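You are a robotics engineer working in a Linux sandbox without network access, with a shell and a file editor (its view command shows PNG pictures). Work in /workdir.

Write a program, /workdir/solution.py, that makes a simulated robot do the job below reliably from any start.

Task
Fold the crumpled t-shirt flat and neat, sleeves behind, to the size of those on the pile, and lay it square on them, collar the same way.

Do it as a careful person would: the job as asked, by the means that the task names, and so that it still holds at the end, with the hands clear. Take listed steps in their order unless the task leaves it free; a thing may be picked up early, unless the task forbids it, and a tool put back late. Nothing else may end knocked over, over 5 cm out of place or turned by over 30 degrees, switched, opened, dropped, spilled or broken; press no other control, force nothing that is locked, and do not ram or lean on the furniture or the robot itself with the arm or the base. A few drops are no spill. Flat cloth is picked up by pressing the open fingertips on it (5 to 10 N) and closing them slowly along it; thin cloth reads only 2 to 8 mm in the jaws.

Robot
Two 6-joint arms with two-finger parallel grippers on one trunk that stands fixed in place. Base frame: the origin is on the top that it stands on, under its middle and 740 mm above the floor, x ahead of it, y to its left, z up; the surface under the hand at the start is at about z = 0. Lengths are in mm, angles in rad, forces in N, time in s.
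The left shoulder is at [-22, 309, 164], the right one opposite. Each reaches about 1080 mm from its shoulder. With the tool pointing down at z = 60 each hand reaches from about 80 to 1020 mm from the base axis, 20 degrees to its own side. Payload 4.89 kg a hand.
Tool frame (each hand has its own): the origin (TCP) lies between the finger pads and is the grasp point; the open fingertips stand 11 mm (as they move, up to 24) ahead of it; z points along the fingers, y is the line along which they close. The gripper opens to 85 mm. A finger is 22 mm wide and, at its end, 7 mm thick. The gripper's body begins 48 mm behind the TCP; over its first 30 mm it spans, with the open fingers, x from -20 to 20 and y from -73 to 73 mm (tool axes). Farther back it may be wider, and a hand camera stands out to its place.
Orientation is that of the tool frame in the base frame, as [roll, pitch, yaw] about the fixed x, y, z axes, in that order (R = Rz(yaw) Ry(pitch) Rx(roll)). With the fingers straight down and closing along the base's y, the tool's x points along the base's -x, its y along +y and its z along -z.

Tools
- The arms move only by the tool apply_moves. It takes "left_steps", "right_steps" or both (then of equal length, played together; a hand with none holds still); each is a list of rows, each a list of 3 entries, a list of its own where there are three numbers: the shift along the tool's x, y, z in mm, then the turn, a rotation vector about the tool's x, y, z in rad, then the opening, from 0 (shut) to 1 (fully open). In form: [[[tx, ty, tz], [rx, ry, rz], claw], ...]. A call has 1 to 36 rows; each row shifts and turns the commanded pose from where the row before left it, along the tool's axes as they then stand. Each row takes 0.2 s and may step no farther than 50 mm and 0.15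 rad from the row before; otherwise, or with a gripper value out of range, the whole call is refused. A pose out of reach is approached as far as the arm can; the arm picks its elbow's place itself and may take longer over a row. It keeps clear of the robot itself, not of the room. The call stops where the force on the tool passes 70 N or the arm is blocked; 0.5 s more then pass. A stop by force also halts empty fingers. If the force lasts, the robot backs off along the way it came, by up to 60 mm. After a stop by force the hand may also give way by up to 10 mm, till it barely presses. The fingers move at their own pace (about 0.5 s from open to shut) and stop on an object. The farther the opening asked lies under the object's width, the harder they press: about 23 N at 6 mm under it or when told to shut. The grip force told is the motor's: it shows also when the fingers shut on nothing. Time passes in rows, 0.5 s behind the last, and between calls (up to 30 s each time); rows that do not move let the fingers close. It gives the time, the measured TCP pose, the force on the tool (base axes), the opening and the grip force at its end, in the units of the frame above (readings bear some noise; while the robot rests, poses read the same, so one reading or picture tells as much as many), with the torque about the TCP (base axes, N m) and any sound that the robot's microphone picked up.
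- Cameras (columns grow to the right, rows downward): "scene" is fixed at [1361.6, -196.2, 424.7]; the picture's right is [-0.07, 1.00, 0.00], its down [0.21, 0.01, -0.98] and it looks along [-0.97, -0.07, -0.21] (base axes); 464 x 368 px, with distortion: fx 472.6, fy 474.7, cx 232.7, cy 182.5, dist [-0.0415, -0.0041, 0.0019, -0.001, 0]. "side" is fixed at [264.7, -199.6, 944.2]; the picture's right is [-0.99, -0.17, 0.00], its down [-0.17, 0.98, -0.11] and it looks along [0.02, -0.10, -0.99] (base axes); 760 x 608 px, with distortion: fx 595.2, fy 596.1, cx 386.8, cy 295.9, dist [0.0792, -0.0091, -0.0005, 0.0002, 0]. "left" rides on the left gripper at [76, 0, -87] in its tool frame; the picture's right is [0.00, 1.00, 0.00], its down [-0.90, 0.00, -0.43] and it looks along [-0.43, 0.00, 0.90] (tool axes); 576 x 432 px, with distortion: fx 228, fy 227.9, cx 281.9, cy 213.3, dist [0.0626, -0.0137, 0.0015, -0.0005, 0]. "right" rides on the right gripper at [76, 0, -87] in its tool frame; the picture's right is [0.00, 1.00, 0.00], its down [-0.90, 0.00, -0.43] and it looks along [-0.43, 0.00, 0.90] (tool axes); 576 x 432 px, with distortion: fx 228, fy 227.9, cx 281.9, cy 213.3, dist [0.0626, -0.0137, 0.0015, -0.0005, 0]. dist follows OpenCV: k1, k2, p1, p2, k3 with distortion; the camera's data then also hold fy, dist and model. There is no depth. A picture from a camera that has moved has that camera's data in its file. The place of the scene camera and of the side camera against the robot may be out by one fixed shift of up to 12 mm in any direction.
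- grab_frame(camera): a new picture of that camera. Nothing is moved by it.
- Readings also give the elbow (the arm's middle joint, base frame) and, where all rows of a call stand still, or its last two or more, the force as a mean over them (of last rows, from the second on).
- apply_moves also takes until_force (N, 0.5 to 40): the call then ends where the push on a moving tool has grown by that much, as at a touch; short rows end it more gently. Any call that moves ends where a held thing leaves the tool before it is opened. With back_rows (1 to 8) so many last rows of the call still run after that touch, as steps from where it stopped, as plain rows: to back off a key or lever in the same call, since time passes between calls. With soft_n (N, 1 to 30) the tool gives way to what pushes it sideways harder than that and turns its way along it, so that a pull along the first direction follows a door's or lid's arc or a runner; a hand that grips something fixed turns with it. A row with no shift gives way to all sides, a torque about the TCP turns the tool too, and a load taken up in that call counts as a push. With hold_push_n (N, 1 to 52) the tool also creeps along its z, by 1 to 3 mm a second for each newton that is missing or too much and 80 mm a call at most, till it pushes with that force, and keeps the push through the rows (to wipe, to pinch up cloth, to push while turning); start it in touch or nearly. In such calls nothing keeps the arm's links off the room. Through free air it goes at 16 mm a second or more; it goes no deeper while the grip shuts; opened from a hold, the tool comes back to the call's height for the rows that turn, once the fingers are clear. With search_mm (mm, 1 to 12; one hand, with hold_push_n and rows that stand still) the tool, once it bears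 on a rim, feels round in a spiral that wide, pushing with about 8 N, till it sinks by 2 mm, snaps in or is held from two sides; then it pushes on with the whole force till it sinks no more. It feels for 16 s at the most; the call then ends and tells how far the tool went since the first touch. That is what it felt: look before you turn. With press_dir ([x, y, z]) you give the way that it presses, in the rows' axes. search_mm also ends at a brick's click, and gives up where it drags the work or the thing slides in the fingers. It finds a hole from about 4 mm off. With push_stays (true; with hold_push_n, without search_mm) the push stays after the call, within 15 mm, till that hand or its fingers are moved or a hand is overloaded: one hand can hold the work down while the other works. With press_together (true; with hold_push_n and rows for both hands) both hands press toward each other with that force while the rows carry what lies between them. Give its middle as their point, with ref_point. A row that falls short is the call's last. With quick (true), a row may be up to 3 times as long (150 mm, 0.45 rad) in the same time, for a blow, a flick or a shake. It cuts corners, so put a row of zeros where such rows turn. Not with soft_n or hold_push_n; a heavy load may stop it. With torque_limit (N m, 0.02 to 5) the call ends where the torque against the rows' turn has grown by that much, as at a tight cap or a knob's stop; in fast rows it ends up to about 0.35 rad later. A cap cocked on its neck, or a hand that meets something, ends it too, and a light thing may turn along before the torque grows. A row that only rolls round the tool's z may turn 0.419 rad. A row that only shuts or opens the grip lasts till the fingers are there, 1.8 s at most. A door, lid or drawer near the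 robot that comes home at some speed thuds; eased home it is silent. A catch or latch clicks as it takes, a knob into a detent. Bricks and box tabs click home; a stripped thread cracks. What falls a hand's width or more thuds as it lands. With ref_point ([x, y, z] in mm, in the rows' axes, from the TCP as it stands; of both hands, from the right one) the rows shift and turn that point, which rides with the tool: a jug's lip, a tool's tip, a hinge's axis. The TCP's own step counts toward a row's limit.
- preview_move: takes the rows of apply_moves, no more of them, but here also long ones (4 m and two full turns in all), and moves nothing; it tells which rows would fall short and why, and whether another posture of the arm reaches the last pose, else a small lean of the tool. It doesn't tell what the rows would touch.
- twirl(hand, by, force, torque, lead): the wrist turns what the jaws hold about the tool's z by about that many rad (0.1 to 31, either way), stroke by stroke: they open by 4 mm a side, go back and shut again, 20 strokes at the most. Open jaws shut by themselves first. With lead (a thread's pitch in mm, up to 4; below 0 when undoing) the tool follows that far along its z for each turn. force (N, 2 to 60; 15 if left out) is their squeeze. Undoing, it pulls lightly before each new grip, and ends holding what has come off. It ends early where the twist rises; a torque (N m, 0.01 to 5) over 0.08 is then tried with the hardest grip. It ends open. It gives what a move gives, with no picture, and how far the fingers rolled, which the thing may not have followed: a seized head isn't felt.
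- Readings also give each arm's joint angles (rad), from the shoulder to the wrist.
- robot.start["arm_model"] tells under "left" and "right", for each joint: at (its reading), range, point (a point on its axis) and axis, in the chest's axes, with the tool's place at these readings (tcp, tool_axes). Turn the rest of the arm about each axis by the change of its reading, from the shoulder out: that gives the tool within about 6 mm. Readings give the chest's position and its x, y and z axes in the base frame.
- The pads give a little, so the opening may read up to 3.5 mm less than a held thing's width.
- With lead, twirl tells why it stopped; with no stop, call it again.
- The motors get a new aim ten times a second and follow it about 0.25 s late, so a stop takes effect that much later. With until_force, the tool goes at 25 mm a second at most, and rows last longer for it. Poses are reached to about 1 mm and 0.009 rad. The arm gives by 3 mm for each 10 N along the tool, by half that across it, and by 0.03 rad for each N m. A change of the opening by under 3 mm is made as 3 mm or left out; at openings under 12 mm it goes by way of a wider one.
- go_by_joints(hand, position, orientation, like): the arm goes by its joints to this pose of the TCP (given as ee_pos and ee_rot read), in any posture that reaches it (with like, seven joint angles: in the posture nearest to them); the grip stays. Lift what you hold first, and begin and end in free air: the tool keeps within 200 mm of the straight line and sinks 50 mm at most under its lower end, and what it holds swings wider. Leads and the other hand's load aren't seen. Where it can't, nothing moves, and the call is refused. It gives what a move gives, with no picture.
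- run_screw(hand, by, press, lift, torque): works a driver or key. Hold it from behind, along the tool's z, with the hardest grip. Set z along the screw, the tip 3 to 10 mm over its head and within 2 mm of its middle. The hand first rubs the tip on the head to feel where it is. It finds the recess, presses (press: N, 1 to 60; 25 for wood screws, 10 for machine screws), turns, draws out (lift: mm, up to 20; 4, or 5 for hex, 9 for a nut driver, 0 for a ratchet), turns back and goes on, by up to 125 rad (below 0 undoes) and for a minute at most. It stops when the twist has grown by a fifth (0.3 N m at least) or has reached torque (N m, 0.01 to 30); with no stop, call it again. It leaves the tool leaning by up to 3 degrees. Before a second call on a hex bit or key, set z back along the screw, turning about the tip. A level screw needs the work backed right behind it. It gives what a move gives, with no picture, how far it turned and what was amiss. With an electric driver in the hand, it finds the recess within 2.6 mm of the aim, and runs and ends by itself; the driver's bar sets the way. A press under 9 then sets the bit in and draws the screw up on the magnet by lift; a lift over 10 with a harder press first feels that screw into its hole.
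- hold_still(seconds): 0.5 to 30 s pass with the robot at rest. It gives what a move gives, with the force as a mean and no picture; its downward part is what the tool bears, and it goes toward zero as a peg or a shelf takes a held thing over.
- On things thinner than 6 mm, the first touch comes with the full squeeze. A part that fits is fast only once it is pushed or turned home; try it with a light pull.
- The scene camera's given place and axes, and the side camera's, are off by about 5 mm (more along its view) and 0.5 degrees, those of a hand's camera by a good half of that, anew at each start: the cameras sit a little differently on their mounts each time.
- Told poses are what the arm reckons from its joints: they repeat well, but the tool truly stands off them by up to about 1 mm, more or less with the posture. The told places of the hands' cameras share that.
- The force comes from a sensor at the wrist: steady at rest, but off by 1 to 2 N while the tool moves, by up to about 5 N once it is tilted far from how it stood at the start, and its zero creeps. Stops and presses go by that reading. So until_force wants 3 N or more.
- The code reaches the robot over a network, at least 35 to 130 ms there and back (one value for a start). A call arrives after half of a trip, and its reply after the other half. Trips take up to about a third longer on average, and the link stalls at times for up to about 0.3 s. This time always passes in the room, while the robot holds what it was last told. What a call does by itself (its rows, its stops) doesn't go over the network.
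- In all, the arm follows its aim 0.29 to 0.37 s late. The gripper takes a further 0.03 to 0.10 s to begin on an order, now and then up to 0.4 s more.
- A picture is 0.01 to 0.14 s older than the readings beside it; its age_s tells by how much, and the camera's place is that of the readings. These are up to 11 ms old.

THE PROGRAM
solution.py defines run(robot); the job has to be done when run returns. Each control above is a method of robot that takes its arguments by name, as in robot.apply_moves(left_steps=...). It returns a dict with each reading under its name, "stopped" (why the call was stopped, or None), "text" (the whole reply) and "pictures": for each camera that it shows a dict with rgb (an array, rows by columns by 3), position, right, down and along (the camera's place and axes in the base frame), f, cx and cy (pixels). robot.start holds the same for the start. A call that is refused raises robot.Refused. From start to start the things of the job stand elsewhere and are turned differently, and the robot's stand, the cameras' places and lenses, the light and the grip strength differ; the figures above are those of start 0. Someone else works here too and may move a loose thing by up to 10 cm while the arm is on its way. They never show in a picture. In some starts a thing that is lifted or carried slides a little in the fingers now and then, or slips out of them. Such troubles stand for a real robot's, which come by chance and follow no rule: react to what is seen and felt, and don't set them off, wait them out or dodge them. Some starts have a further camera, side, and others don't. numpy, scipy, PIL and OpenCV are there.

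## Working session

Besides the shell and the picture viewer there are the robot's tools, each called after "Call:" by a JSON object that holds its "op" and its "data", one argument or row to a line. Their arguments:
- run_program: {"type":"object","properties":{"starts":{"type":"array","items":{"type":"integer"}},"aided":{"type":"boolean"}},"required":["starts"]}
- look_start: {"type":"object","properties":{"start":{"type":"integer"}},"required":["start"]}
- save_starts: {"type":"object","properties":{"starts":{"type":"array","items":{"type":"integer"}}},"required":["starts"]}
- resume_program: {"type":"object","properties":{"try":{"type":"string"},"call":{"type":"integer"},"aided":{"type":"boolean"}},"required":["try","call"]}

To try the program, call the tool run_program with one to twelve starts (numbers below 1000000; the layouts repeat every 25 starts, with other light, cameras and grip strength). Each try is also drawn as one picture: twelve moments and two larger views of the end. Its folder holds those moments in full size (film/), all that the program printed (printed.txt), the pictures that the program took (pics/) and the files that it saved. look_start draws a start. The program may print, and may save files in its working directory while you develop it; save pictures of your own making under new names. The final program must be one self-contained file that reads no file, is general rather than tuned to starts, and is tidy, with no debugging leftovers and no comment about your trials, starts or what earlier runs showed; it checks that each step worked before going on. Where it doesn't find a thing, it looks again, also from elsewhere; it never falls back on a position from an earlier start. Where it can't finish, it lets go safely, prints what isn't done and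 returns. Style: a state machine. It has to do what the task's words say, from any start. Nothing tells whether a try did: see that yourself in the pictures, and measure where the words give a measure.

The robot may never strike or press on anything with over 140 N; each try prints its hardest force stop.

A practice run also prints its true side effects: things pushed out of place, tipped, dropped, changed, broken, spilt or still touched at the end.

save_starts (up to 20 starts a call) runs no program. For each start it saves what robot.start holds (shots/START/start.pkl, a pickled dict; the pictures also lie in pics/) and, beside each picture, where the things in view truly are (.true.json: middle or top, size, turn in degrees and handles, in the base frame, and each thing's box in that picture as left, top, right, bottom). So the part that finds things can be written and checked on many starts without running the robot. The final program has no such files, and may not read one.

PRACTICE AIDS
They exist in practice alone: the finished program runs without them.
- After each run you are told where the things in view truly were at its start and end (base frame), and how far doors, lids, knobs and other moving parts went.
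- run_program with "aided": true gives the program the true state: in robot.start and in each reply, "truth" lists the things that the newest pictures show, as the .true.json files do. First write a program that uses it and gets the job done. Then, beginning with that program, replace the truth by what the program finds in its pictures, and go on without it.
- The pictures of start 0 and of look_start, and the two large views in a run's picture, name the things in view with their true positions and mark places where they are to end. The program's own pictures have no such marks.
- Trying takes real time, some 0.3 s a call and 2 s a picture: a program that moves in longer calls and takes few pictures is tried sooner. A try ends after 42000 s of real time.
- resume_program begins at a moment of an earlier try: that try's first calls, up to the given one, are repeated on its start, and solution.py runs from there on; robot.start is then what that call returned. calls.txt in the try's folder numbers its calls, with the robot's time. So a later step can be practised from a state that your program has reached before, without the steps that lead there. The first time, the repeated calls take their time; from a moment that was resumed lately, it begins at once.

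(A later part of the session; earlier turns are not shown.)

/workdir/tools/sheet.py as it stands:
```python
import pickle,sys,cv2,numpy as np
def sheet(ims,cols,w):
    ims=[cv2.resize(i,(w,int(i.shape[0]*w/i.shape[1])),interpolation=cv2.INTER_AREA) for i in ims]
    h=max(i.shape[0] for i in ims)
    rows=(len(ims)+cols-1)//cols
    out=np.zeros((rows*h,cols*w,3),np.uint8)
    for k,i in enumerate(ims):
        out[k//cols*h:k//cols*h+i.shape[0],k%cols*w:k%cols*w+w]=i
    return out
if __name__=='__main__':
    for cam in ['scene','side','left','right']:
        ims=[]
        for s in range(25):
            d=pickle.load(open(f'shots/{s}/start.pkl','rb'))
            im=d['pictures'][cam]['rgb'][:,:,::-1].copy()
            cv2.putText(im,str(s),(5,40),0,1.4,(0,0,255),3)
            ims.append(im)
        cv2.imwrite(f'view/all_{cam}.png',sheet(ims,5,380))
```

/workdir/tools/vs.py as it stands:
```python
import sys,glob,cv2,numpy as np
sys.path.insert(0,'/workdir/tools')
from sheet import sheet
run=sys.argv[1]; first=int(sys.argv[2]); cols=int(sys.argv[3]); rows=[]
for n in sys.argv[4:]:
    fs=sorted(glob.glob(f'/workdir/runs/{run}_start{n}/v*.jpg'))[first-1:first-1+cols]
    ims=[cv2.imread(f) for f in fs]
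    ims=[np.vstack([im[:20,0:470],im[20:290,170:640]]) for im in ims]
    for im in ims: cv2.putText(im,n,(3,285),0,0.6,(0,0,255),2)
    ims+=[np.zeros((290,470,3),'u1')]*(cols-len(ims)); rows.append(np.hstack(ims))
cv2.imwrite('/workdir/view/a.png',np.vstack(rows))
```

```bash
cd /workdir && for n in 38 39 40 41 42 43 44 45 46 47 48 49; do echo "== $n"; grep -v '^#\|^--\|text:' runs/020_start$n/log.txt | cut -c1-230; grep STOP runs/020_start$n/log.txt | cut -c1-200; done
```

```text
== 38
Tue Dec 29 14:41:48 2026
layout 13 0.4 0.0 42.0
   pile [[348. 294.]] 0.5 281 367 top 38.5 edge 550.0
   1 t=12.1 survey>draw_out
   2 t=30.2 take_tail>spread
   halves [[-2.17, 52.0, 301.0], [-2.17, 44.0, 359.0]] 1.03 upper 0 grips [([-215.0, 511.0], None, 90), ([-230.0, 107.0], 0, 0)]
   3 t=45.7 survey>take_side mis 0.33 lw False up None
   halves [[0.0, 0.0, 0.0], [0.0, 0.0, 0.0]] 1.0 upper 0 grips False
   4 t=70.9 survey>draw_out mis 9.00 lw False up None
END GiveUp('it took too many attempts')
Tue Dec 29 15:15:42 2026
#5 [   17] t=8.0 find_pile n=9  L[399 280 50] w85.3 F[-0.2 0.3 0.9] R[330 -579 560] w85.3 F[0.4 0.2 -0.4] STOP stopped in row 7 (left hand): the force on the tool changed by as much as was asked; the 
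#39 [ 1938] t=72.0 draw_out n=10  L[180 -228 88] w35.7 F[-0.1 0.2 0.5] R[165 -649 79] w35.9 F[0.9 0.8 0.1] STOP stopped in row 1 (left hand): the arm was blocked (arm near the other arm); the commande
#41 [ 1941] t=73.6 survey n=9  L[180 -228 88] w35.7 F[-0.3 0.3 0.2] R[165 -649 79] w35.9 F[0.8 0.7 -0.2] STOP stopped in row 1 (left hand): the arm was blocked (arm near the other arm); the commanded 
#43 [ 1946] t=75.2 survey n=9  L[180 -228 88] w35.7 F[0.0 0.2 0.4] R[165 -649 79] w35.9 F[0.7 0.7 -0.2] STOP stopped in row 1 (left hand): the arm was blocked (arm near the other arm); the commanded 
#45 [ 1950] t=76.8 survey n=9  L[180 -228 88] w35.7 F[-0.1 0.3 0.4] R[165 -649 79] w35.9 F[0.8 0.7 -0.1] STOP stopped in row 1 (left hand): the arm was blocked (arm near the other arm); the commanded 
#47 [ 1953] t=78.4 survey n=9  L[180 -228 88] w35.7 F[-0.2 0.2 0.2] R[165 -649 79] w35.9 F[0.7 0.4 -0.2] STOP stopped in row 1 (left hand): the arm was blocked (arm near the other arm); the commanded 
#49 [ 1957] t=80.0 survey n=9  L[180 -228 88] w35.7 F[-0.1 0.3 0.5] R[165 -649 79] w35.9 F[0.9 0.5 -0.3] STOP stopped in row 1 (left hand): the arm was blocked (arm near the other arm); the commanded 
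#51 [ 1961] t=81.6 survey n=9  L[180 -228 88] w35.7 F[-0.1 0.2 0.4] R[165 -649 79] w35.9 F[0.8 0.7 -0.2] STOP stopped in row 1 (left hand): the arm was blocked (arm near the other arm); the commanded 
#53 [ 1965] t=83.3 survey n=9  L[180 -228 88] w35.7 F[-0.7 0.6 0.6] R[165 -649 79] w35.9 F[0.4 0.5 -0.2] STOP stopped in row 1 (left hand): the arm was blocked (arm near the other arm); the commanded 
#55 [ 1969] t=84.9 survey n=9  L[180 -228 88] w35.7 F[-0.7 0.6 0.5] R[165 -649 79] w35.9 F[0.2 0.6 0.1] STOP stopped in row 1 (left hand): the arm was blocked (arm near the other arm); the commanded 
#57 [ 1973] t=86.5 survey n=9  L[180 -228 88] w35.7 F[-0.7 0.6 0.5] R[165 -649 79] w35.9 F[0.2 0.6 0.2] STOP stopped in row 1 (left hand): the arm was blocked (arm near the other arm); the commanded 
#59 [ 1977] t=88.2 survey n=9  L[180 -228 88] w35.7 F[-0.6 0.5 0.2] R[165 -649 79] w35.9 F[0.4 0.8 -0.1] STOP stopped in row 1 (left hand): the arm was blocked (arm near the other arm); the commanded 
#61 [ 1981] t=89.9 survey n=9  L[180 -228 88] w35.7 F[0.1 0.2 0.3] R[165 -649 79] w35.9 F[0.4 0.5 0.3] STOP stopped in row 1 (left hand): the arm was blocked (arm near the other arm); the commanded 
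#63 [ 1986] t=91.5 survey n=9  L[180 -228 88] w35.7 F[0.2 0.1 0.6] R[165 -649 79] w35.9 F[0.4 0.5 0.2] STOP stopped in row 1 (left hand): the arm was blocked (arm near the other arm); the commanded 
#65 [ 1990] t=93.1 survey n=9  L[180 -228 88] w35.7 F[0.2 0.1 0.6] R[165 -649 79] w35.9 F[0.5 0.4 0.3] STOP stopped in row 1 (left hand): the arm was blocked (arm near the other arm); the commanded 
#67 [ 1994] t=94.7 survey n=9  L[180 -228 88] w35.7 F[0.2 0.0 0.4] R[165 -649 79] w35.9 F[0.5 0.6 0.0] STOP stopped in row 1 (left hand): the arm was blocked (arm near the other arm); the commanded 
#69 [ 1997] t=96.3 survey n=9  L[180 -228 88] w35.7 F[-0.1 0.2 0.4] R[165 -649 79] w35.9 F[0.5 0.4 0.1] STOP stopped in row 1 (left hand): the arm was blocked (arm near the other arm); the commanded 
#71 [ 2002] t=98.0 survey n=9  L[180 -228 88] w35.7 F[-0.4 0.6 0.4] R[165 -649 79] w35.9 F[0.7 0.5 -0.1] STOP stopped in row 1 (left hand): the arm was blocked (arm near the other arm); the commanded 
#73 [ 2006] t=99.6 survey n=9  L[180 -228 88] w35.7 F[0.0 0.5 0.7] R[165 -649 79] w35.9 F[0.4 0.6 -0.2] STOP stopped in row 1 (left hand): the arm was blocked (arm near the other arm); the commanded 
#75 [ 2010] t=101.2 survey n=9  L[180 -228 88] w35.7 F[-0.2 0.5 0.6] R[165 -649 79] w35.9 F[0.4 0.5 -0.1] STOP stopped in row 1 (left hand): the arm was blocked (arm near the other arm); the commanded
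#77 [ 2014] t=102.8 survey n=9  L[180 -228 88] w35.7 F[-0.4 0.5 0.4] R[165 -649 79] w35.9 F[0.6 0.6 -0.2] STOP stopped in row 1 (left hand): the arm was blocked (arm near the other arm); the commanded
#79 [ 2018] t=104.4 survey n=9  L[180 -228 88] w35.7 F[-0.2 0.6 0.4] R[165 -649 79] w35.9 F[0.7 0.6 -0.3] STOP stopped in row 1 (left hand): the arm was blocked (arm near the other arm); the commanded
#81 [ 2021] t=106.0 survey n=9  L[180 -228 88] w35.7 F[-0.4 0.5 0.3] R[165 -649 79] w35.9 F[0.6 0.4 -0.3] STOP stopped in row 1 (left hand): the arm was blocked (arm near the other arm); the commanded
#83 [ 2025] t=107.6 survey n=9  L[180 -228 88] w35.7 F[-0.2 0.5 0.5] R[165 -649 79] w35.9 F[0.5 0.4 -0.1] STOP stopped in row 1 (left hand): the arm was blocked (arm near the other arm); the commanded
#85 [ 2029] t=109.2 survey n=9  L[180 -228 88] w35.7 F[-0.6 0.3 0.5] R[165 -649 79] w35.9 F[0.5 0.5 -0.2] STOP stopped in row 1 (left hand): the arm was blocked (arm near the other arm); the commanded
#87 [ 2032] t=110.8 survey n=9  L[180 -228 88] w35.7 F[-0.2 0.7 0.6] R[165 -649 79] w35.9 F[0.7 0.4 -0.3] STOP stopped in row 1 (left hand): the arm was blocked (arm near the other arm); the commanded
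== 39
Tue Dec 29 14:42:11 2026
layout 14 0.55 48.0 40.0
   pile [[346. 291.]] 0.5 281 366 top 38.4 edge 548.0
   1 t=12.3 survey>draw_out
   2 t=41.3 take_tail>spread
   halves [[-2.12, 96.0, 294.0], [-2.12, 96.0, 374.0]] 1.0 upper 0 grips [([-198.0, 513.0], None, 90), ([-143.0, 61.0], 0, 0)]
   3 t=58.0 survey>take_side mis 0.27 lw False up None
   halves [[1.16, 20.0, 584.0], [1.16, 39.0, 584.0]] 0.97 upper 1 grips False
   4 t=84.7 survey>draw_out mis 0.76 lw False up None
   5 t=114.4 take_tail>spread
   halves [[-0.82, -22.0, 347.0], [-0.83, -22.0, 358.0]] 0.985 upper 0 grips False
   6 t=131.2 survey>draw_out mis 0.18 lw False up None
   7 t=157.4 survey>draw_out
END Enough()
Tue Dec 29 15:48:25 2026
#5 [   18] t=8.3 find_pile n=9  L[397 277 49] w85.1 F[-0.3 0.2 -0.8] R[330 -580 560] w85.1 F[-0.5 -0.6 0.4] STOP stopped in row 7 (left hand): the force on the tool changed by as much as was asked; th
== 40
Tue Dec 29 14:41:49 2026
layout 15 0.4 45.0 46.0
   pile [[348. 293.]] 0.7 279 363 top 37.8 edge 548.0
   1 t=12.4 survey>draw_out
   2 t=38.5 take_tail>spread
   halves [[-2.06, 89.0, 312.0], [-2.06, 89.0, 385.0]] 1.03 upper 1 grips [([-201.0, 502.0], None, 90), ([-142.0, 61.0], 0, 0)]
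   3 t=55.5 survey>take_side mis 0.29 lw False up None
   4 t=83.2 survey>draw_out
   5 t=113.4 take_tail>spread
   halves [[-2.36, 3.0, 282.0], [-2.36, 68.0, 341.0]] 1.0 upper 0 grips [([-210.0, 559.0], None, 90), ([-142.0, 61.0], 0, 0)]
   6 t=129.1 survey>take_side mis 0.33 lw False up None
   halves [[-3.26, 181.0, 293.0], [-3.26, 181.0, 293.0]] 0.985 upper 1 grips [([-92.0, 639.0], 0, 8), ([-142.0, 61.0], 0, 0)]
   7 t=155.4 survey>take_side mis 0.30 lw True up False fr False 3 cr [221. 145.]
END Enough()
Tue Dec 29 15:49:32 2026
#5 [   18] t=8.3 find_pile n=9  L[397 277 49] w85.3 F[-0.1 -0.1 0.6] R[330 -580 560] w85.3 F[-0.1 0.6 0.2] STOP stopped in row 7 (left hand): the force on the tool changed by as much as was asked; the
#35 [ 2223] t=80.2 survey n=11  L[367 -175 223] w34.9 F[0.4 -40.3 0.5] R[373 -741 207] w36.8 F[-0.2 41.0 2.5] STOP stopped in row 7 (right hand): the force on the tool passed its limit at 70 N (the re
== 41
Tue Dec 29 14:41:49 2026
layout 16 0.4 0.0 42.0
   pile [[343. 297.]] 0.1 277 362 top 38.2 edge 546.0
   1 t=12.5 survey>draw_out
   2 t=42.3 take_tail>spread
   halves [[-2.24, 97.0, 260.0], [-2.24, 97.0, 350.0]] 0.985 upper 0 grips [([-179.0, 524.0], None, 90), ([-101.0, 43.0], 0, 3)]
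   3 t=59.3 survey>take_side mis 0.42 lw False up None
   4 t=92.2 survey>draw_out
   5 t=122.3 take_tail>spread
   halves [[-0.56, 51.0, 455.0], [-0.67, 51.0, 455.0]] 1.0 upper 0 grips False
   6 t=137.6 survey>draw_out mis 0.70 lw False up None
END Enough()
Tue Dec 29 15:49:49 2026
#5 [   18] t=8.2 find_pile n=9  L[394 281 49] w85.0 F[-0.3 -0.3 0.3] R[330 -580 560] w85.0 F[1.0 -0.3 -0.2] STOP stopped in row 7 (left hand): the force on the tool changed by as much as was asked; th
#31 [ 2199] t=75.6 spread n=11  L[601 -108 568] w0.0 F[-2.5 0.0 1.4] R[599 -591 567] w4.5 F[-0.1 0.3 -1.4] STOP stopped in row 11 (left hand): the held thing left the tool; the commanded pose is now t
== 42
Tue Dec 29 14:42:12 2026
layout 17 0.55 48.0 40.0
   pile [[348. 291.]] 0.2 276 360 top 37.5 edge 550.0
   1 t=12.8 survey>draw_out
   2 t=32.9 take_tail>spread
   halves [[-2.12, 81.0, 290.0], [-2.12, 79.0, 366.0]] 1.0 upper 1 grips [([-213.0, 507.0], None, 90), ([-141.0, 60.0], 0, 13)]
   3 t=48.7 survey>take_side mis 0.29 lw False up None
   4 t=82.2 survey>draw_out
   5 t=103.2 take_tail>spread
   halves [[0.86, 8.0, 414.0], [0.78, 8.0, 395.0]] 0.97 upper 1 grips False
   6 t=122.3 survey>draw_out mis 0.16 lw False up None
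   7 t=148.7 take_tail>spread
   halves [[-0.52, 59.0, 390.0], [-0.59, 29.0, 430.0]] 1.0 upper 1 grips False
   8 t=166.8 survey>draw_out mis 0.28 lw False up None
END Enough()
Tue Dec 29 15:53:37 2026
#5 [   18] t=8.6 find_pile n=9  L[400 270 48] w85.3 F[-0.1 -0.4 1.3] R[330 -579 560] w85.3 F[0.0 -0.5 -0.1] STOP stopped in row 8 (left hand): the force on the tool changed by as much as was asked; th
#31 [ 1656] t=65.7 spread n=1  L[605 -112 567] w0.0 F[-0.5 2.6 -0.4] R[604 -587 568] w4.7 F[0.2 -0.1 -1.4] STOP stopped in row 1 (left hand): the held thing left the tool; the commanded pose is now th
== 43
Tue Dec 29 14:41:49 2026
layout 18 0.4 45.0 46.0
   pile [[347. 295.]] 0.9 278 363 top 38.1 edge 550.0
   1 t=11.8 survey>draw_out
   2 t=31.3 take_tail>spread
   halves [[-2.12, 56.0, 317.0], [-2.12, 56.0, 392.0]] 1.03 upper 1 grips [([-224.0, 524.0], None, 90), ([-205.0, 89.0], 0, 0)]
   3 t=46.3 survey>take_side mis 0.32 lw False up None
   4 t=72.2 survey>draw_out
END GiveUp('it took too many attempts')
Tue Dec 29 15:17:47 2026
#5 [   18] t=8.0 find_pile n=9  L[394 279 49] w85.3 F[0.0 -0.4 0.8] R[330 -580 560] w85.3 F[0.3 0.7 -0.3] STOP stopped in row 7 (left hand): the force on the tool changed by as much as was asked; the 
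#33 [ 2002] t=70.3 survey n=11  L[176 -216 38] w35.7 F[0.3 -0.1 0.9] R[192 -639 36] w35.9 F[-0.2 0.6 0.5] STOP stopped in row 2 (left hand): the arm was blocked (arm near the other arm); the commanded
#38 [ 2068] t=73.5 draw_out n=9  L[176 -216 88] w35.7 F[0.0 -0.4 -0.3] R[191 -639 86] w35.9 F[0.0 0.4 -0.2] STOP stopped in row 1 (left hand): the arm was blocked (arm near the other arm); the command
#40 [ 2072] t=75.2 survey n=9  L[176 -216 88] w35.7 F[0.2 -0.4 0.3] R[191 -639 86] w35.9 F[0.0 0.4 0.2] STOP stopped in row 1 (left hand): the arm was blocked (arm near the other arm); the commanded 
#42 [ 2076] t=76.8 survey n=9  L[176 -216 88] w35.7 F[0.3 -0.5 0.5] R[191 -639 86] w35.9 F[-0.1 0.5 0.1] STOP stopped in row 1 (left hand): the arm was blocked (arm near the other arm); the commanded 
#44 [ 2079] t=78.4 survey n=9  L[176 -216 88] w35.7 F[0.2 -0.6 0.3] R[191 -639 86] w35.9 F[0.0 0.2 0.1] STOP stopped in row 1 (left hand): the arm was blocked (arm near the other arm); the commanded 
#46 [ 2083] t=80.0 survey n=9  L[176 -216 88] w35.7 F[0.1 -0.8 0.4] R[191 -639 86] w35.9 F[-0.2 0.2 0.2] STOP stopped in row 1 (left hand): the arm was blocked (arm near the other arm); the commanded 
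#48 [ 2086] t=81.6 survey n=9  L[176 -216 88] w35.7 F[0.0 -0.8 0.2] R[191 -639 86] w35.9 F[-0.1 0.4 -0.1] STOP stopped in row 1 (left hand): the arm was blocked (arm near the other arm); the commanded
#50 [ 2090] t=83.2 survey n=9  L[176 -216 88] w35.7 F[0.1 -0.7 0.4] R[191 -639 86] w35.9 F[-0.1 0.5 0.0] STOP stopped in row 1 (left hand): the arm was blocked (arm near the other arm); the commanded 
#52 [ 2094] t=84.8 survey n=9  L[176 -216 88] w35.7 F[0.0 -0.9 0.4] R[191 -639 86] w35.9 F[-0.1 0.3 0.1] STOP stopped in row 1 (left hand): the arm was blocked (arm near the other arm); the commanded 
#54 [ 2098] t=86.4 survey n=9  L[176 -216 88] w35.7 F[0.2 -0.8 0.4] R[191 -639 86] w35.9 F[-0.1 0.2 0.1] STOP stopped in row 1 (left hand): the arm was blocked (arm near the other arm); the commanded 
#56 [ 2102] t=88.0 survey n=9  L[176 -216 88] w35.7 F[0.1 -0.5 0.3] R[191 -639 86] w35.9 F[-0.2 0.4 0.1] STOP stopped in row 1 (left hand): the arm was blocked (arm near the other arm); the commanded 
#58 [ 2106] t=89.7 survey n=9  L[176 -216 88] w35.7 F[0.7 -0.2 0.4] R[191 -639 86] w35.9 F[0.2 0.2 0.4] STOP stopped in row 1 (left hand): the arm was blocked (arm near the other arm); the commanded 
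#60 [ 2110] t=91.4 survey n=9  L[176 -216 88] w35.7 F[0.5 -0.2 0.1] R[191 -639 86] w35.9 F[-0.2 0.3 0.0] STOP stopped in row 1 (left hand): the arm was blocked (arm near the other arm); the commanded 
#62 [ 2115] t=93.0 survey n=9  L[176 -216 88] w35.7 F[0.5 -0.1 -0.1] R[191 -639 86] w35.9 F[-0.2 0.1 0.2] STOP stopped in row 1 (left hand): the arm was blocked (arm near the other arm); the commanded
#64 [ 2119] t=94.6 survey n=9  L[176 -216 88] w35.7 F[0.6 -0.2 -0.2] R[191 -639 86] w35.9 F[-0.1 0.1 0.0] STOP stopped in row 1 (left hand): the arm was blocked (arm near the other arm); the commanded
#66 [ 2123] t=96.2 survey n=9  L[176 -216 88] w35.7 F[0.6 -0.4 -0.1] R[191 -639 86] w35.9 F[-0.1 0.1 0.2] STOP stopped in row 1 (left hand): the arm was blocked (arm near the other arm); the commanded
#68 [ 2127] t=97.8 survey n=9  L[176 -216 88] w35.7 F[0.7 -0.2 0.2] R[191 -639 86] w35.9 F[-0.1 0.3 0.2] STOP stopped in row 1 (left hand): the arm was blocked (arm near the other arm); the commanded 
#70 [ 2131] t=99.4 survey n=9  L[176 -216 88] w35.7 F[0.7 -0.2 0.1] R[191 -639 86] w35.9 F[-0.2 0.1 0.1] STOP stopped in row 1 (left hand): the arm was blocked (arm near the other arm); the commanded 
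#72 [ 2135] t=101.0 survey n=9  L[176 -216 88] w35.7 F[0.7 -0.4 0.1] R[191 -639 86] w35.9 F[-0.2 0.2 0.1] STOP stopped in row 1 (left hand): the arm was blocked (arm near the other arm); the commanded
#74 [ 2139] t=102.6 survey n=9  L[176 -216 88] w35.7 F[0.5 -0.2 0.3] R[191 -639 86] w35.9 F[-0.1 0.0 0.0] STOP stopped in row 1 (left hand): the arm was blocked (arm near the other arm); the commanded
#76 [ 2142] t=104.2 survey n=9  L[176 -216 88] w35.7 F[0.6 -0.2 0.1] R[191 -639 86] w35.9 F[-0.2 0.1 0.1] STOP stopped in row 1 (left hand): the arm was blocked (arm near the other arm); the commanded
#78 [ 2146] t=105.8 survey n=9  L[176 -216 88] w35.7 F[0.7 -0.4 0.1] R[191 -639 86] w35.9 F[-0.1 0.2 0.1] STOP stopped in row 1 (left hand): the arm was blocked (arm near the other arm); the commanded
< truncated lines 144-160 >
....2 -0.1] STOP stopped in row 1 (left hand): the arm was blocked (arm near the other arm); the comma
#38 [ 2143] t=81.9 survey n=9  L[182 -240 87] w35.6 F[-0.1 -0.8 -0.1] R[198 -672 89] w35.3 F[0.1 0.1 -0.2] STOP stopped in row 1 (left hand): the arm was blocked (arm near the other arm); the commande
#40 [ 2147] t=83.7 survey n=9  L[182 -240 87] w35.6 F[-0.2 -0.8 -0.2] R[198 -672 89] w35.3 F[0.0 0.2 0.1] STOP stopped in row 1 (left hand): the arm was blocked (arm near the other arm); the commanded
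#42 [ 2150] t=85.5 survey n=9  L[182 -240 87] w35.6 F[-0.2 -0.7 -0.4] R[198 -672 89] w35.3 F[0.1 0.1 -0.1] STOP stopped in row 1 (left hand): the arm was blocked (arm near the other arm); the commande
#44 [ 2155] t=87.3 survey n=9  L[182 -240 87] w35.6 F[0.0 -0.9 -0.3] R[198 -672 89] w35.3 F[0.1 0.1 -0.1] STOP stopped in row 1 (left hand): the arm was blocked (arm near the other arm); the commanded
#46 [ 2160] t=89.1 survey n=9  L[182 -240 87] w35.6 F[-0.5 -0.7 0.0] R[198 -672 89] w35.3 F[-0.1 0.0 0.0] STOP stopped in row 1 (left hand): the arm was blocked (arm near the other arm); the commanded
#48 [ 2165] t=90.9 survey n=9  L[182 -240 87] w35.6 F[-0.5 -0.6 0.0] R[198 -672 89] w35.3 F[-0.3 0.0 0.1] STOP stopped in row 1 (left hand): the arm was blocked (arm near the other arm); the commanded
#50 [ 2169] t=92.7 survey n=9  L[182 -240 87] w35.6 F[-0.6 -0.6 0.0] R[198 -672 89] w35.3 F[-0.2 0.3 -0.1] STOP stopped in row 1 (left hand): the arm was blocked (arm near the other arm); the commande
#52 [ 2172] t=94.5 survey n=9  L[182 -240 87] w35.6 F[-0.7 -0.7 -0.1] R[198 -672 89] w35.3 F[-0.2 0.0 0.1] STOP stopped in row 1 (left hand): the arm was blocked (arm near the other arm); the commande
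#54 [ 2176] t=96.3 survey n=9  L[182 -240 87] w35.6 F[-0.6 -0.6 -0.2] R[198 -672 89] w35.3 F[-0.1 0.0 -0.1] STOP stopped in row 1 (left hand): the arm was blocked (arm near the other arm); the command
#56 [ 2180] t=98.1 survey n=9  L[182 -240 87] w35.6 F[-0.5 -0.6 -0.2] R[198 -672 89] w35.3 F[-0.1 0.2 -0.2] STOP stopped in row 1 (left hand): the arm was blocked (arm near the other arm); the command
#58 [ 2184] t=99.9 survey n=9  L[182 -240 87] w35.6 F[-0.6 -0.6 -0.2] R[198 -672 89] w35.3 F[-0.3 0.3 -0.1] STOP stopped in row 1 (left hand): the arm was blocked (arm near the other arm); the command
#60 [ 2188] t=101.7 survey n=9  L[182 -240 87] w35.6 F[-0.4 -0.6 -0.3] R[198 -672 89] w35.3 F[-0.2 0.0 -0.1] STOP stopped in row 1 (left hand): the arm was blocked (arm near the other arm); the comman
#62 [ 2196] t=103.5 survey n=9  L[182 -240 87] w35.6 F[-0.6 -0.9 -0.2] R[198 -672 89] w35.3 F[-0.3 0.1 -0.1] STOP stopped in row 1 (left hand): the arm was blocked (arm near the other arm); the comman
#64 [ 2199] t=105.3 survey n=9  L[182 -240 87] w35.6 F[-0.6 -0.6 -0.1] R[198 -672 89] w35.3 F[-0.3 0.1 -0.3] STOP stopped in row 1 (left hand): the arm was blocked (arm near the other arm); the comman
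#66 [ 2202] t=107.1 survey n=9  L[182 -240 87] w35.6 F[-0.5 -0.5 -0.2] R[198 -672 89] w35.3 F[-0.3 0.1 -0.4] STOP stopped in row 1 (left hand): the arm was blocked (arm near the other arm); the comman
#68 [ 2206] t=108.9 survey n=9  L[182 -240 87] w35.6 F[-0.3 -0.7 -0.3] R[198 -672 89] w35.3 F[-0.3 0.1 -0.1] STOP stopped in row 1 (left hand): the arm was blocked (arm near the other arm); the comman
#70 [ 2210] t=110.7 survey n=9  L[182 -240 87] w35.6 F[-0.6 -0.7 -0.2] R[198 -672 89] w35.3 F[0.0 0.1 -0.2] STOP stopped in row 1 (left hand): the arm was blocked (arm near the other arm); the command
#72 [ 2213] t=112.5 survey n=9  L[182 -240 87] w35.6 F[-0.5 -0.6 -0.4] R[198 -672 89] w35.3 F[-0.1 0.1 0.0] STOP stopped in row 1 (left hand): the arm was blocked (arm near the other arm); the command
#74 [ 2218] t=114.4 survey n=9  L[182 -240 87] w35.6 F[-0.3 -0.4 -0.2] R[198 -672 89] w35.3 F[-0.3 0.4 -0.2] STOP stopped in row 1 (left hand): the arm was blocked (arm near the other arm); the comman
#76 [ 2223] t=116.2 survey n=9  L[182 -240 87] w35.6 F[-0.5 -0.5 0.0] R[198 -672 88] w35.3 F[-0.1 0.3 -0.3] STOP stopped in row 1 (left hand): the arm was blocked (arm near the other arm); the command
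#78 [ 2227] t=118.0 survey n=9  L[182 -240 87] w35.6 F[-0.5 -0.6 0.0] R[198 -672 89] w35.3 F[-0.2 0.4 -0.2] STOP stopped in row 1 (left hand): the arm was blocked (arm near the other arm); the command
#80 [ 2232] t=119.8 survey n=9  L[182 -240 87] w35.6 F[-0.5 -0.4 -0.1] R[198 -672 88] w35.3 F[-0.3 0.3 -0.2] STOP stopped in row 1 (left hand): the arm was blocked (arm near the other arm); the comman
#82 [ 2237] t=121.6 survey n=9  L[182 -240 87] w35.6 F[-0.6 -0.6 -0.1] R[198 -672 88] w35.3 F[-0.1 0.1 -0.3] STOP stopped in row 1 (left hand): the arm was blocked (arm near the other arm); the comman
#84 [ 2241] t=123.4 survey n=9  L[182 -240 87] w35.6 F[-0.5 -0.4 -0.1] R[198 -672 88] w35.3 F[-0.2 0.3 0.1] STOP stopped in row 1 (left hand): the arm was blocked (arm near the other arm); the command
== 45
Tue Dec 29 14:41:49 2026
layout 20 0.55 48.0 40.0
   pile [[347. 243.]] 0.3 277 362 top 37.9 edge 548.0
   1 t=12.6 survey>draw_out
   2 t=32.5 take_tail>spread
   halves [[-2.12, 71.0, 309.0], [-2.12, 71.0, 381.0]] 1.015 upper 1 grips [([-215.0, 520.0], None, 90), ([-142.0, 61.0], 0, 0)]
   3 t=48.4 survey>take_side mis 0.28 lw False up None
   halves [[3.03, 187.0, 309.0], [3.03, 187.0, 309.0]] 1.0 upper 1 grips False
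   4 t=83.7 survey>draw_out mis 0.94 lw False up None
   5 t=104.6 take_tail>spread
   halves [[-0.55, 40.0, 328.0], [-0.73, -9.0, 419.0]] 1.0 upper 0 grips False
   6 t=122.3 survey>draw_out mis 0.83 lw False up None
   7 t=144.7 take_tail>spread
   halves [[0.4, 78.0, 343.0], [0.4, 20.0, 344.0]] 0.985 upper 1 grips False
   8 t=161.2 survey>draw_out mis 0.26 lw False up None
END Enough()
Tue Dec 29 15:51:18 2026
#5 [   17] t=8.4 find_pile n=9  L[397 222 49] w85.2 F[-0.1 0.1 0.5] R[330 -580 559] w85.2 F[0.0 0.0 0.6] STOP stopped in row 7 (left hand): the force on the tool changed by as much as was asked; the c
== 46
Tue Dec 29 14:41:49 2026
layout 21 0.4 45.0 46.0
   pile [[346. 297.]] 0.4 278 362 top 38.5 edge 550.0
   1 t=12.2 survey>draw_out
   2 t=41.4 take_tail>spread
   halves [[-2.18, 62.0, 329.0], [-2.18, 62.0, 393.0]] 1.03 upper 1 grips [([-223.0, 562.0], None, 90), ([-300.0, 158.0], 0, 0)]
   3 t=60.0 survey>take_side mis 0.27 lw False up None
   halves [[-2.94, 225.0, 353.0], [-2.94, 225.0, 353.0]] 0.97 upper 0 grips False
   4 t=92.9 survey>draw_out mis 0.64 lw False up None
   5 t=118.5 take_tail>spread
   halves [[2.38, -29.0, 377.0], [2.52, 31.0, 320.0]] 0.97 upper 1 grips [([142.0, 639.0], 0, 17), ([142.0, 61.0], 1, 0)]
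   6 t=134.2 survey>take_side mis 0.35 lw False up None
   halves [[2.94, 105.0, 338.0], [3.04, 174.0, 338.0]] 0.97 upper 1 grips [([-142.0, 639.0], 0, 5), ([-175.0, 75.0], 0, 14)]
   7 t=159.2 survey>take_side mis 0.41 lw True up False fr False 3 cr [166.  50.]
END Enough()
Tue Dec 29 15:49:34 2026
#5 [   18] t=8.1 find_pile n=9  L[398 280 50] w85.3 F[0.2 0.3 -0.4] R[330 -580 560] w85.3 F[-0.6 0.0 -0.1] STOP stopped in row 7 (left hand): the force on the tool changed by as much as was asked; the
== 47
Tue Dec 29 14:42:11 2026
layout 22 0.4 0.0 42.0
   pile [[346. 292.]] 0.6 279 364 top 37.7 edge 548.0
   1 t=11.8 survey>draw_out
   2 t=36.1 take_tail>spread
   halves [[-2.1, 88.0, 303.0], [-2.1, 88.0, 379.0]] 1.015 upper 1 grips [([-196.0, 507.0], None, 90), ([-143.0, 61.0], 0, 0)]
   3 t=50.8 survey>take_side mis 0.26 lw False up None
   halves [[0.0, 0.0, 0.0], [0.0, 0.0, 0.0]] 1.0 upper 0 grips False
   4 t=72.6 survey>draw_out mis 9.00 lw False up None
END GiveUp('it took too many attempts')
Tue Dec 29 15:17:41 2026
#5 [   17] t=7.9 find_pile n=9  L[396 276 49] w85.3 F[0.1 -0.3 -0.3] R[330 -580 560] w85.3 F[-0.1 0.3 0.2] STOP stopped in row 8 (left hand): the force on the tool changed by as much as was asked; the
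#36 [ 2043] t=73.8 draw_out n=9  L[198 -232 91] w35.9 F[0.1 -0.4 -0.1] R[200 -673 99] w35.9 F[-0.4 -0.1 0.0] STOP stopped in row 1 (left hand): the arm was blocked (arm near the other arm); the comman
#38 [ 2046] t=75.4 survey n=9  L[198 -232 91] w35.9 F[0.1 -0.2 -0.3] R[200 -673 99] w35.9 F[-0.3 0.0 -0.1] STOP stopped in row 1 (left hand): the arm was blocked (arm near the other arm); the commande
#40 [ 2050] t=77.0 survey n=9  L[198 -232 91] w35.9 F[-0.2 0.2 -0.3] R[200 -673 99] w35.9 F[-0.3 -0.2 0.1] STOP stopped in row 1 (left hand): the arm was blocked (arm near the other arm); the commande
#42 [ 2054] t=78.6 survey n=9  L[198 -232 91] w35.9 F[-0.3 0.0 -0.3] R[200 -673 99] w35.9 F[-0.2 -0.1 0.5] STOP stopped in row 1 (left hand): the arm was blocked (arm near the other arm); the commande
#44 [ 2057] t=80.2 survey n=9  L[198 -232 91] w35.9 F[-0.5 0.0 -0.2] R[200 -673 99] w35.9 F[0.1 0.0 0.1] STOP stopped in row 1 (left hand): the arm was blocked (arm near the other arm); the commanded 
#46 [ 2060] t=81.8 survey n=9  L[198 -232 91] w35.9 F[-0.2 -0.2 -0.1] R[200 -673 99] w35.9 F[0.0 -0.2 0.1] STOP stopped in row 1 (left hand): the arm was blocked (arm near the other arm); the commande
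#48 [ 2064] t=83.4 survey n=9  L[198 -232 91] w35.9 F[-0.2 -0.2 0.1] R[200 -673 99] w35.9 F[0.1 -0.3 0.0] STOP stopped in row 1 (left hand): the arm was blocked (arm near the other arm); the commanded
#50 [ 2067] t=85.0 survey n=9  L[198 -232 91] w35.9 F[-0.4 0.0 -0.2] R[200 -673 99] w35.9 F[-0.2 -0.3 0.2] STOP stopped in row 1 (left hand): the arm was blocked (arm near the other arm); the commande
#52 [ 2071] t=86.6 survey n=9  L[198 -232 91] w35.9 F[-0.2 0.0 -0.1] R[200 -673 99] w35.9 F[0.0 -0.2 -0.1] STOP stopped in row 1 (left hand): the arm was blocked (arm near the other arm); the commande
#54 [ 2074] t=88.2 survey n=9  L[198 -232 91] w35.9 F[-0.4 -0.1 -0.1] R[200 -673 99] w35.9 F[-0.1 -0.4 0.1] STOP stopped in row 1 (left hand): the arm was blocked (arm near the other arm); the command
#56 [ 2077] t=89.8 survey n=9  L[198 -232 91] w35.9 F[-0.2 -0.2 0.0] R[200 -673 99] w35.9 F[-0.1 -0.3 -0.1] STOP stopped in row 1 (left hand): the arm was blocked (arm near the other arm); the command
#58 [ 2081] t=91.4 survey n=9  L[198 -232 91] w35.9 F[-0.3 -0.2 -0.1] R[200 -673 99] w35.9 F[0.2 -0.1 0.0] STOP stopped in row 1 (left hand): the arm was blocked (arm near the other arm); the commande
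#60 [ 2084] t=93.0 survey n=9  L[198 -232 91] w35.9 F[-0.2 0.0 -0.1] R[200 -673 99] w35.9 F[0.2 -0.1 -0.2] STOP stopped in row 1 (left hand): the arm was blocked (arm near the other arm); the commande
#62 [ 2089] t=94.6 survey n=9  L[198 -232 91] w35.9 F[-0.1 -0.2 -0.2] R[200 -673 99] w35.9 F[0.1 -0.2 -0.2] STOP stopped in row 1 (left hand): the arm was blocked (arm near the other arm); the command
#64 [ 2093] t=96.2 survey n=9  L[198 -232 91] w35.9 F[0.2 -0.3 0.1] R[200 -673 99] w35.9 F[0.1 0.1 0.1] STOP stopped in row 1 (left hand): the arm was blocked (arm near the other arm); the commanded 
#66 [ 2097] t=97.8 survey n=9  L[198 -232 91] w35.9 F[0.0 -0.3 -0.3] R[200 -673 99] w35.9 F[0.1 -0.1 -0.1] STOP stopped in row 1 (left hand): the arm was blocked (arm near the other arm); the commande
#68 [ 2101] t=99.4 survey n=9  L[198 -232 91] w35.9 F[0.0 -0.1 -0.3] R[200 -673 99] w35.9 F[0.0 0.0 -0.2] STOP stopped in row 1 (left hand): the arm was blocked (arm near the other arm); the commanded
#70 [ 2104] t=101.0 survey n=9  L[198 -232 91] w35.9 F[0.3 0.1 -0.3] R[200 -673 99] w35.9 F[0.0 -0.2 0.0] STOP stopped in row 1 (left hand): the arm was blocked (arm near the other arm); the commanded
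#72 [ 2107] t=102.6 survey n=9  L[198 -232 91] w35.9 F[0.1 0.3 -0.2] R[200 -673 99] w35.9 F[-0.1 -0.1 0.1] STOP stopped in row 1 (left hand): the arm was blocked (arm near the other arm); the commande
#74 [ 2111] t=104.2 survey n=9  L[198 -232 91] w35.9 F[0.3 0.2 -0.3] R[200 -673 99] w35.9 F[0.1 -0.1 0.1] STOP stopped in row 1 (left hand): the arm was blocked (arm near the other arm); the commanded
#76 [ 2114] t=105.8 survey n=9  L[198 -232 91] w35.9 F[0.2 0.3 -0.2] R[200 -673 99] w35.9 F[0.1 -0.3 0.3] STOP stopped in row 1 (left hand): the arm was blocked (arm near the other arm); the commanded
#78 [ 2118] t=107.4 survey n=9  L[198 -232 91] w35.9 F[0.2 0.1 -0.5] R[200 -673 99] w35.9 F[0.2 -0.1 0.2] STOP stopped in row 1 (left hand): the arm was blocked (arm near the other arm); the commanded
#80 [ 2121] t=109.0 survey n=9  L[198 -232 91] w35.9 F[0.4 0.3 -0.3] R[200 -673 99] w35.9 F[0.2 -0.1 0.4] STOP stopped in row 1 (left hand): the arm was blocked (arm near the other arm); the commanded
#82 [ 2125] t=110.6 survey n=9  L[198 -232 91] w35.9 F[0.3 0.3 -0.3] R[200 -673 99] w35.9 F[0.0 0.1 0.2] STOP stopped in row 1 (left hand): the arm was blocked (arm near the other arm); the commanded 
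#84 [ 2128] t=112.2 survey n=9  L[198 -232 91] w35.9 F[0.0 0.2 -0.4] R[200 -673 99] w35.9 F[0.0 -0.3 0.0] STOP stopped in row 1 (left hand): the arm was blocked (arm near the other arm); the commanded
== 48
Tue Dec 29 14:42:10 2026
layout 23 0.55 48.0 40.0
   pile [[346. 289.]] 0.6 278 362 top 38.4 edge 548.0
   1 t=13.6 survey>draw_out
   2 t=35.8 take_tail>spread
   halves [[-2.12, 85.0, 297.0], [-2.12, 63.0, 375.0]] 0.985 upper 1 grips [([-231.0, 524.0], None, 90), ([-142.0, 61.0], 0, 0)]
   3 t=51.5 survey>take_side mis 0.27 lw False up None
   halves [[3.01, 174.0, 270.0], [3.01, 174.0, 270.0]] 0.97 upper 0 grips False
   4 t=78.2 survey>draw_out mis 0.73 lw False up None
   5 t=103.7 take_tail>spread
   halves [[2.44, -5.0, 407.0], [2.44, 17.0, 343.0]] 0.97 upper 0 grips False
   6 t=119.9 survey>draw_out mis 0.32 lw False up None
   7 t=146.0 take_tail>spread
   halves [[2.48, -10.0, 416.0], [2.63, 22.0, 354.0]] 0.97 upper 1 grips [([216, 600], 1, 4), ([142.0, 61.0], 1, 10)]
   8 t=161.2 survey>take_side mis 0.50 lw False up None
END Enough()
Tue Dec 29 15:49:39 2026
#5 [   18] t=8.5 find_pile n=9  L[392 268 49] w85.2 F[-0.7 -0.3 0.5] R[330 -580 560] w85.2 F[0.2 0.0 1.1] STOP stopped in row 8 (left hand): the force on the tool changed by as much as was asked; the 
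== 49
Tue Dec 29 14:42:12 2026
layout 24 0.4 45.0 46.0
   pile [[345. 294.]] 0.7 277 361 top 37.2 edge 546.0
   1 t=12.4 survey>draw_out
   2 t=36.7 take_tail>spread
   halves [[-2.15, 59.0, 309.0], [-2.19, 59.0, 384.0]] 1.015 upper 1 grips [([-214.0, 533.0], None, 90), ([-175.0, 75.0], 0, 0)]
   3 t=52.3 survey>take_side mis 0.31 lw False up None
   halves [[1.17, -11.0, 645.0], [1.17, -11.0, 645.0]] 0.97 upper 1 grips False
   4 t=79.1 survey>draw_out mis 0.80 lw False up None
   5 t=104.6 take_tail>spread
   halves [[-0.89, -19.0, 350.0], [-0.9, -19.0, 362.0]] 1.0 upper 0 grips False
   6 t=121.2 survey>draw_out mis 0.20 lw False up None
   7 t=143.5 survey>draw_out
END Enough()
Tue Dec 29 15:42:43 2026
#5 [   18] t=8.3 find_pile n=9  L[393 274 48] w85.2 F[0.0 -0.2 0.1] R[330 -580 560] w85.2 F[0.8 0.2 0.3] STOP stopped in row 8 (left hand): the force on the tool changed by as much as was asked; the c
```

```bash
cd /workdir && python3 tools/vs.py 020 1 4 38 39 40 41 42 43
```

```text
(no output)
```

View /workdir/view/a.png

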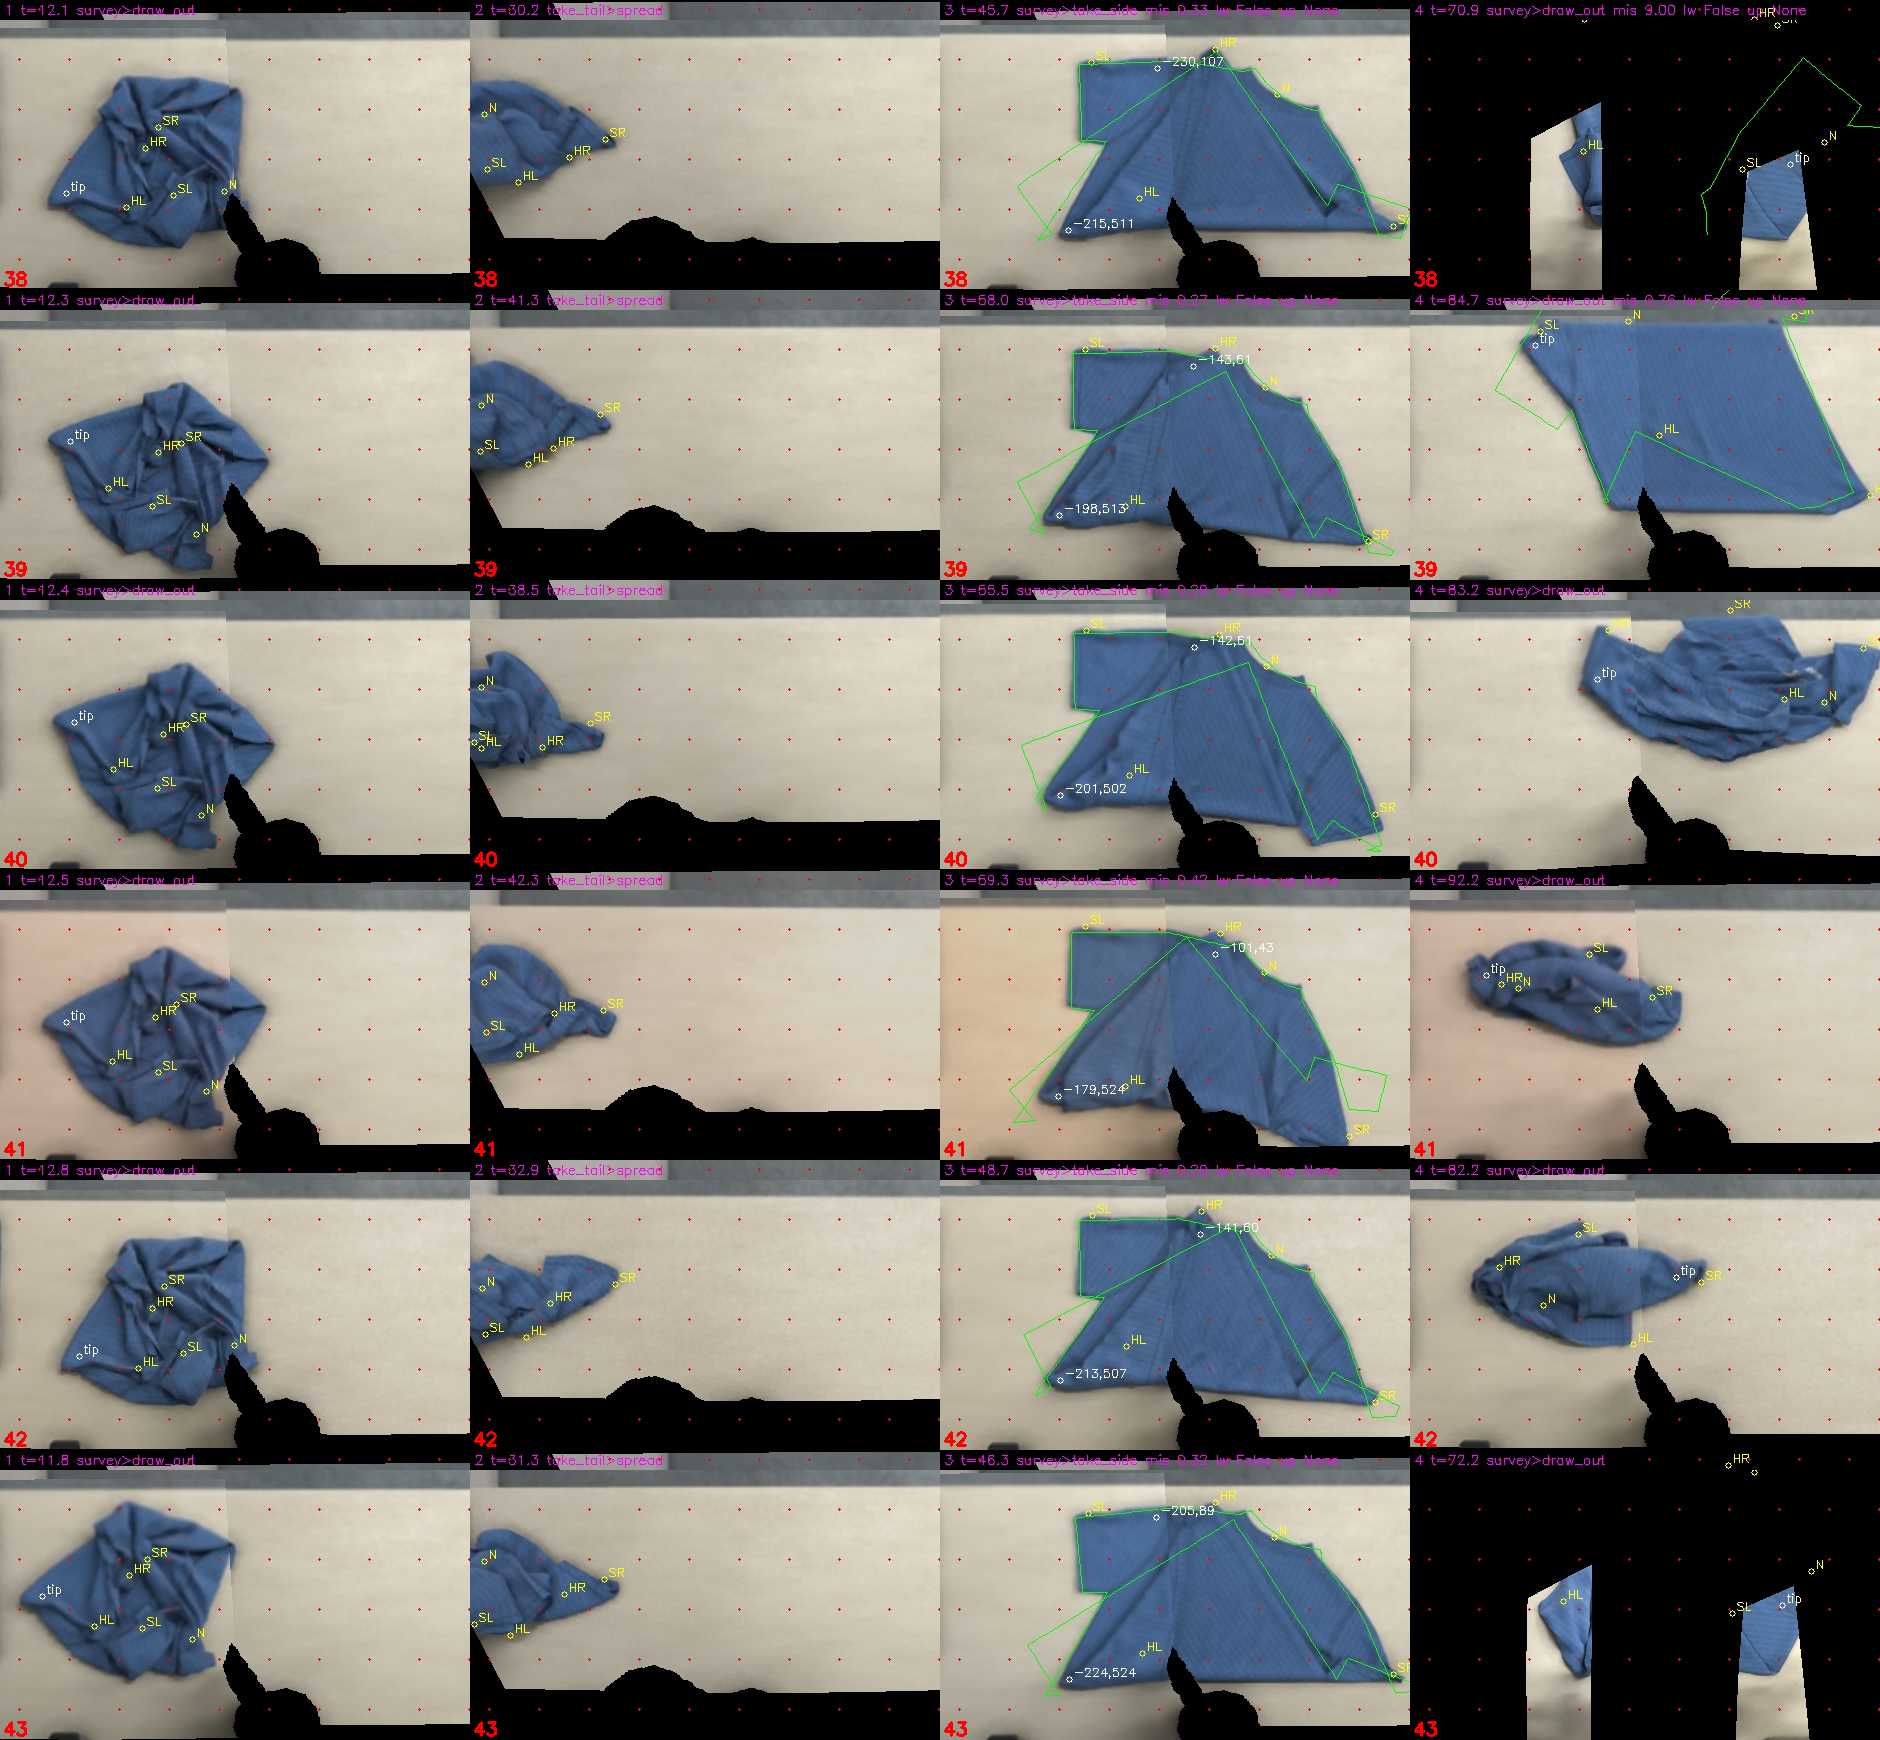

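```bash
cd /workdir && python3 tools/vs.py 016 1 4 14 16 17 19 21 24
```

```text
(no output)
```

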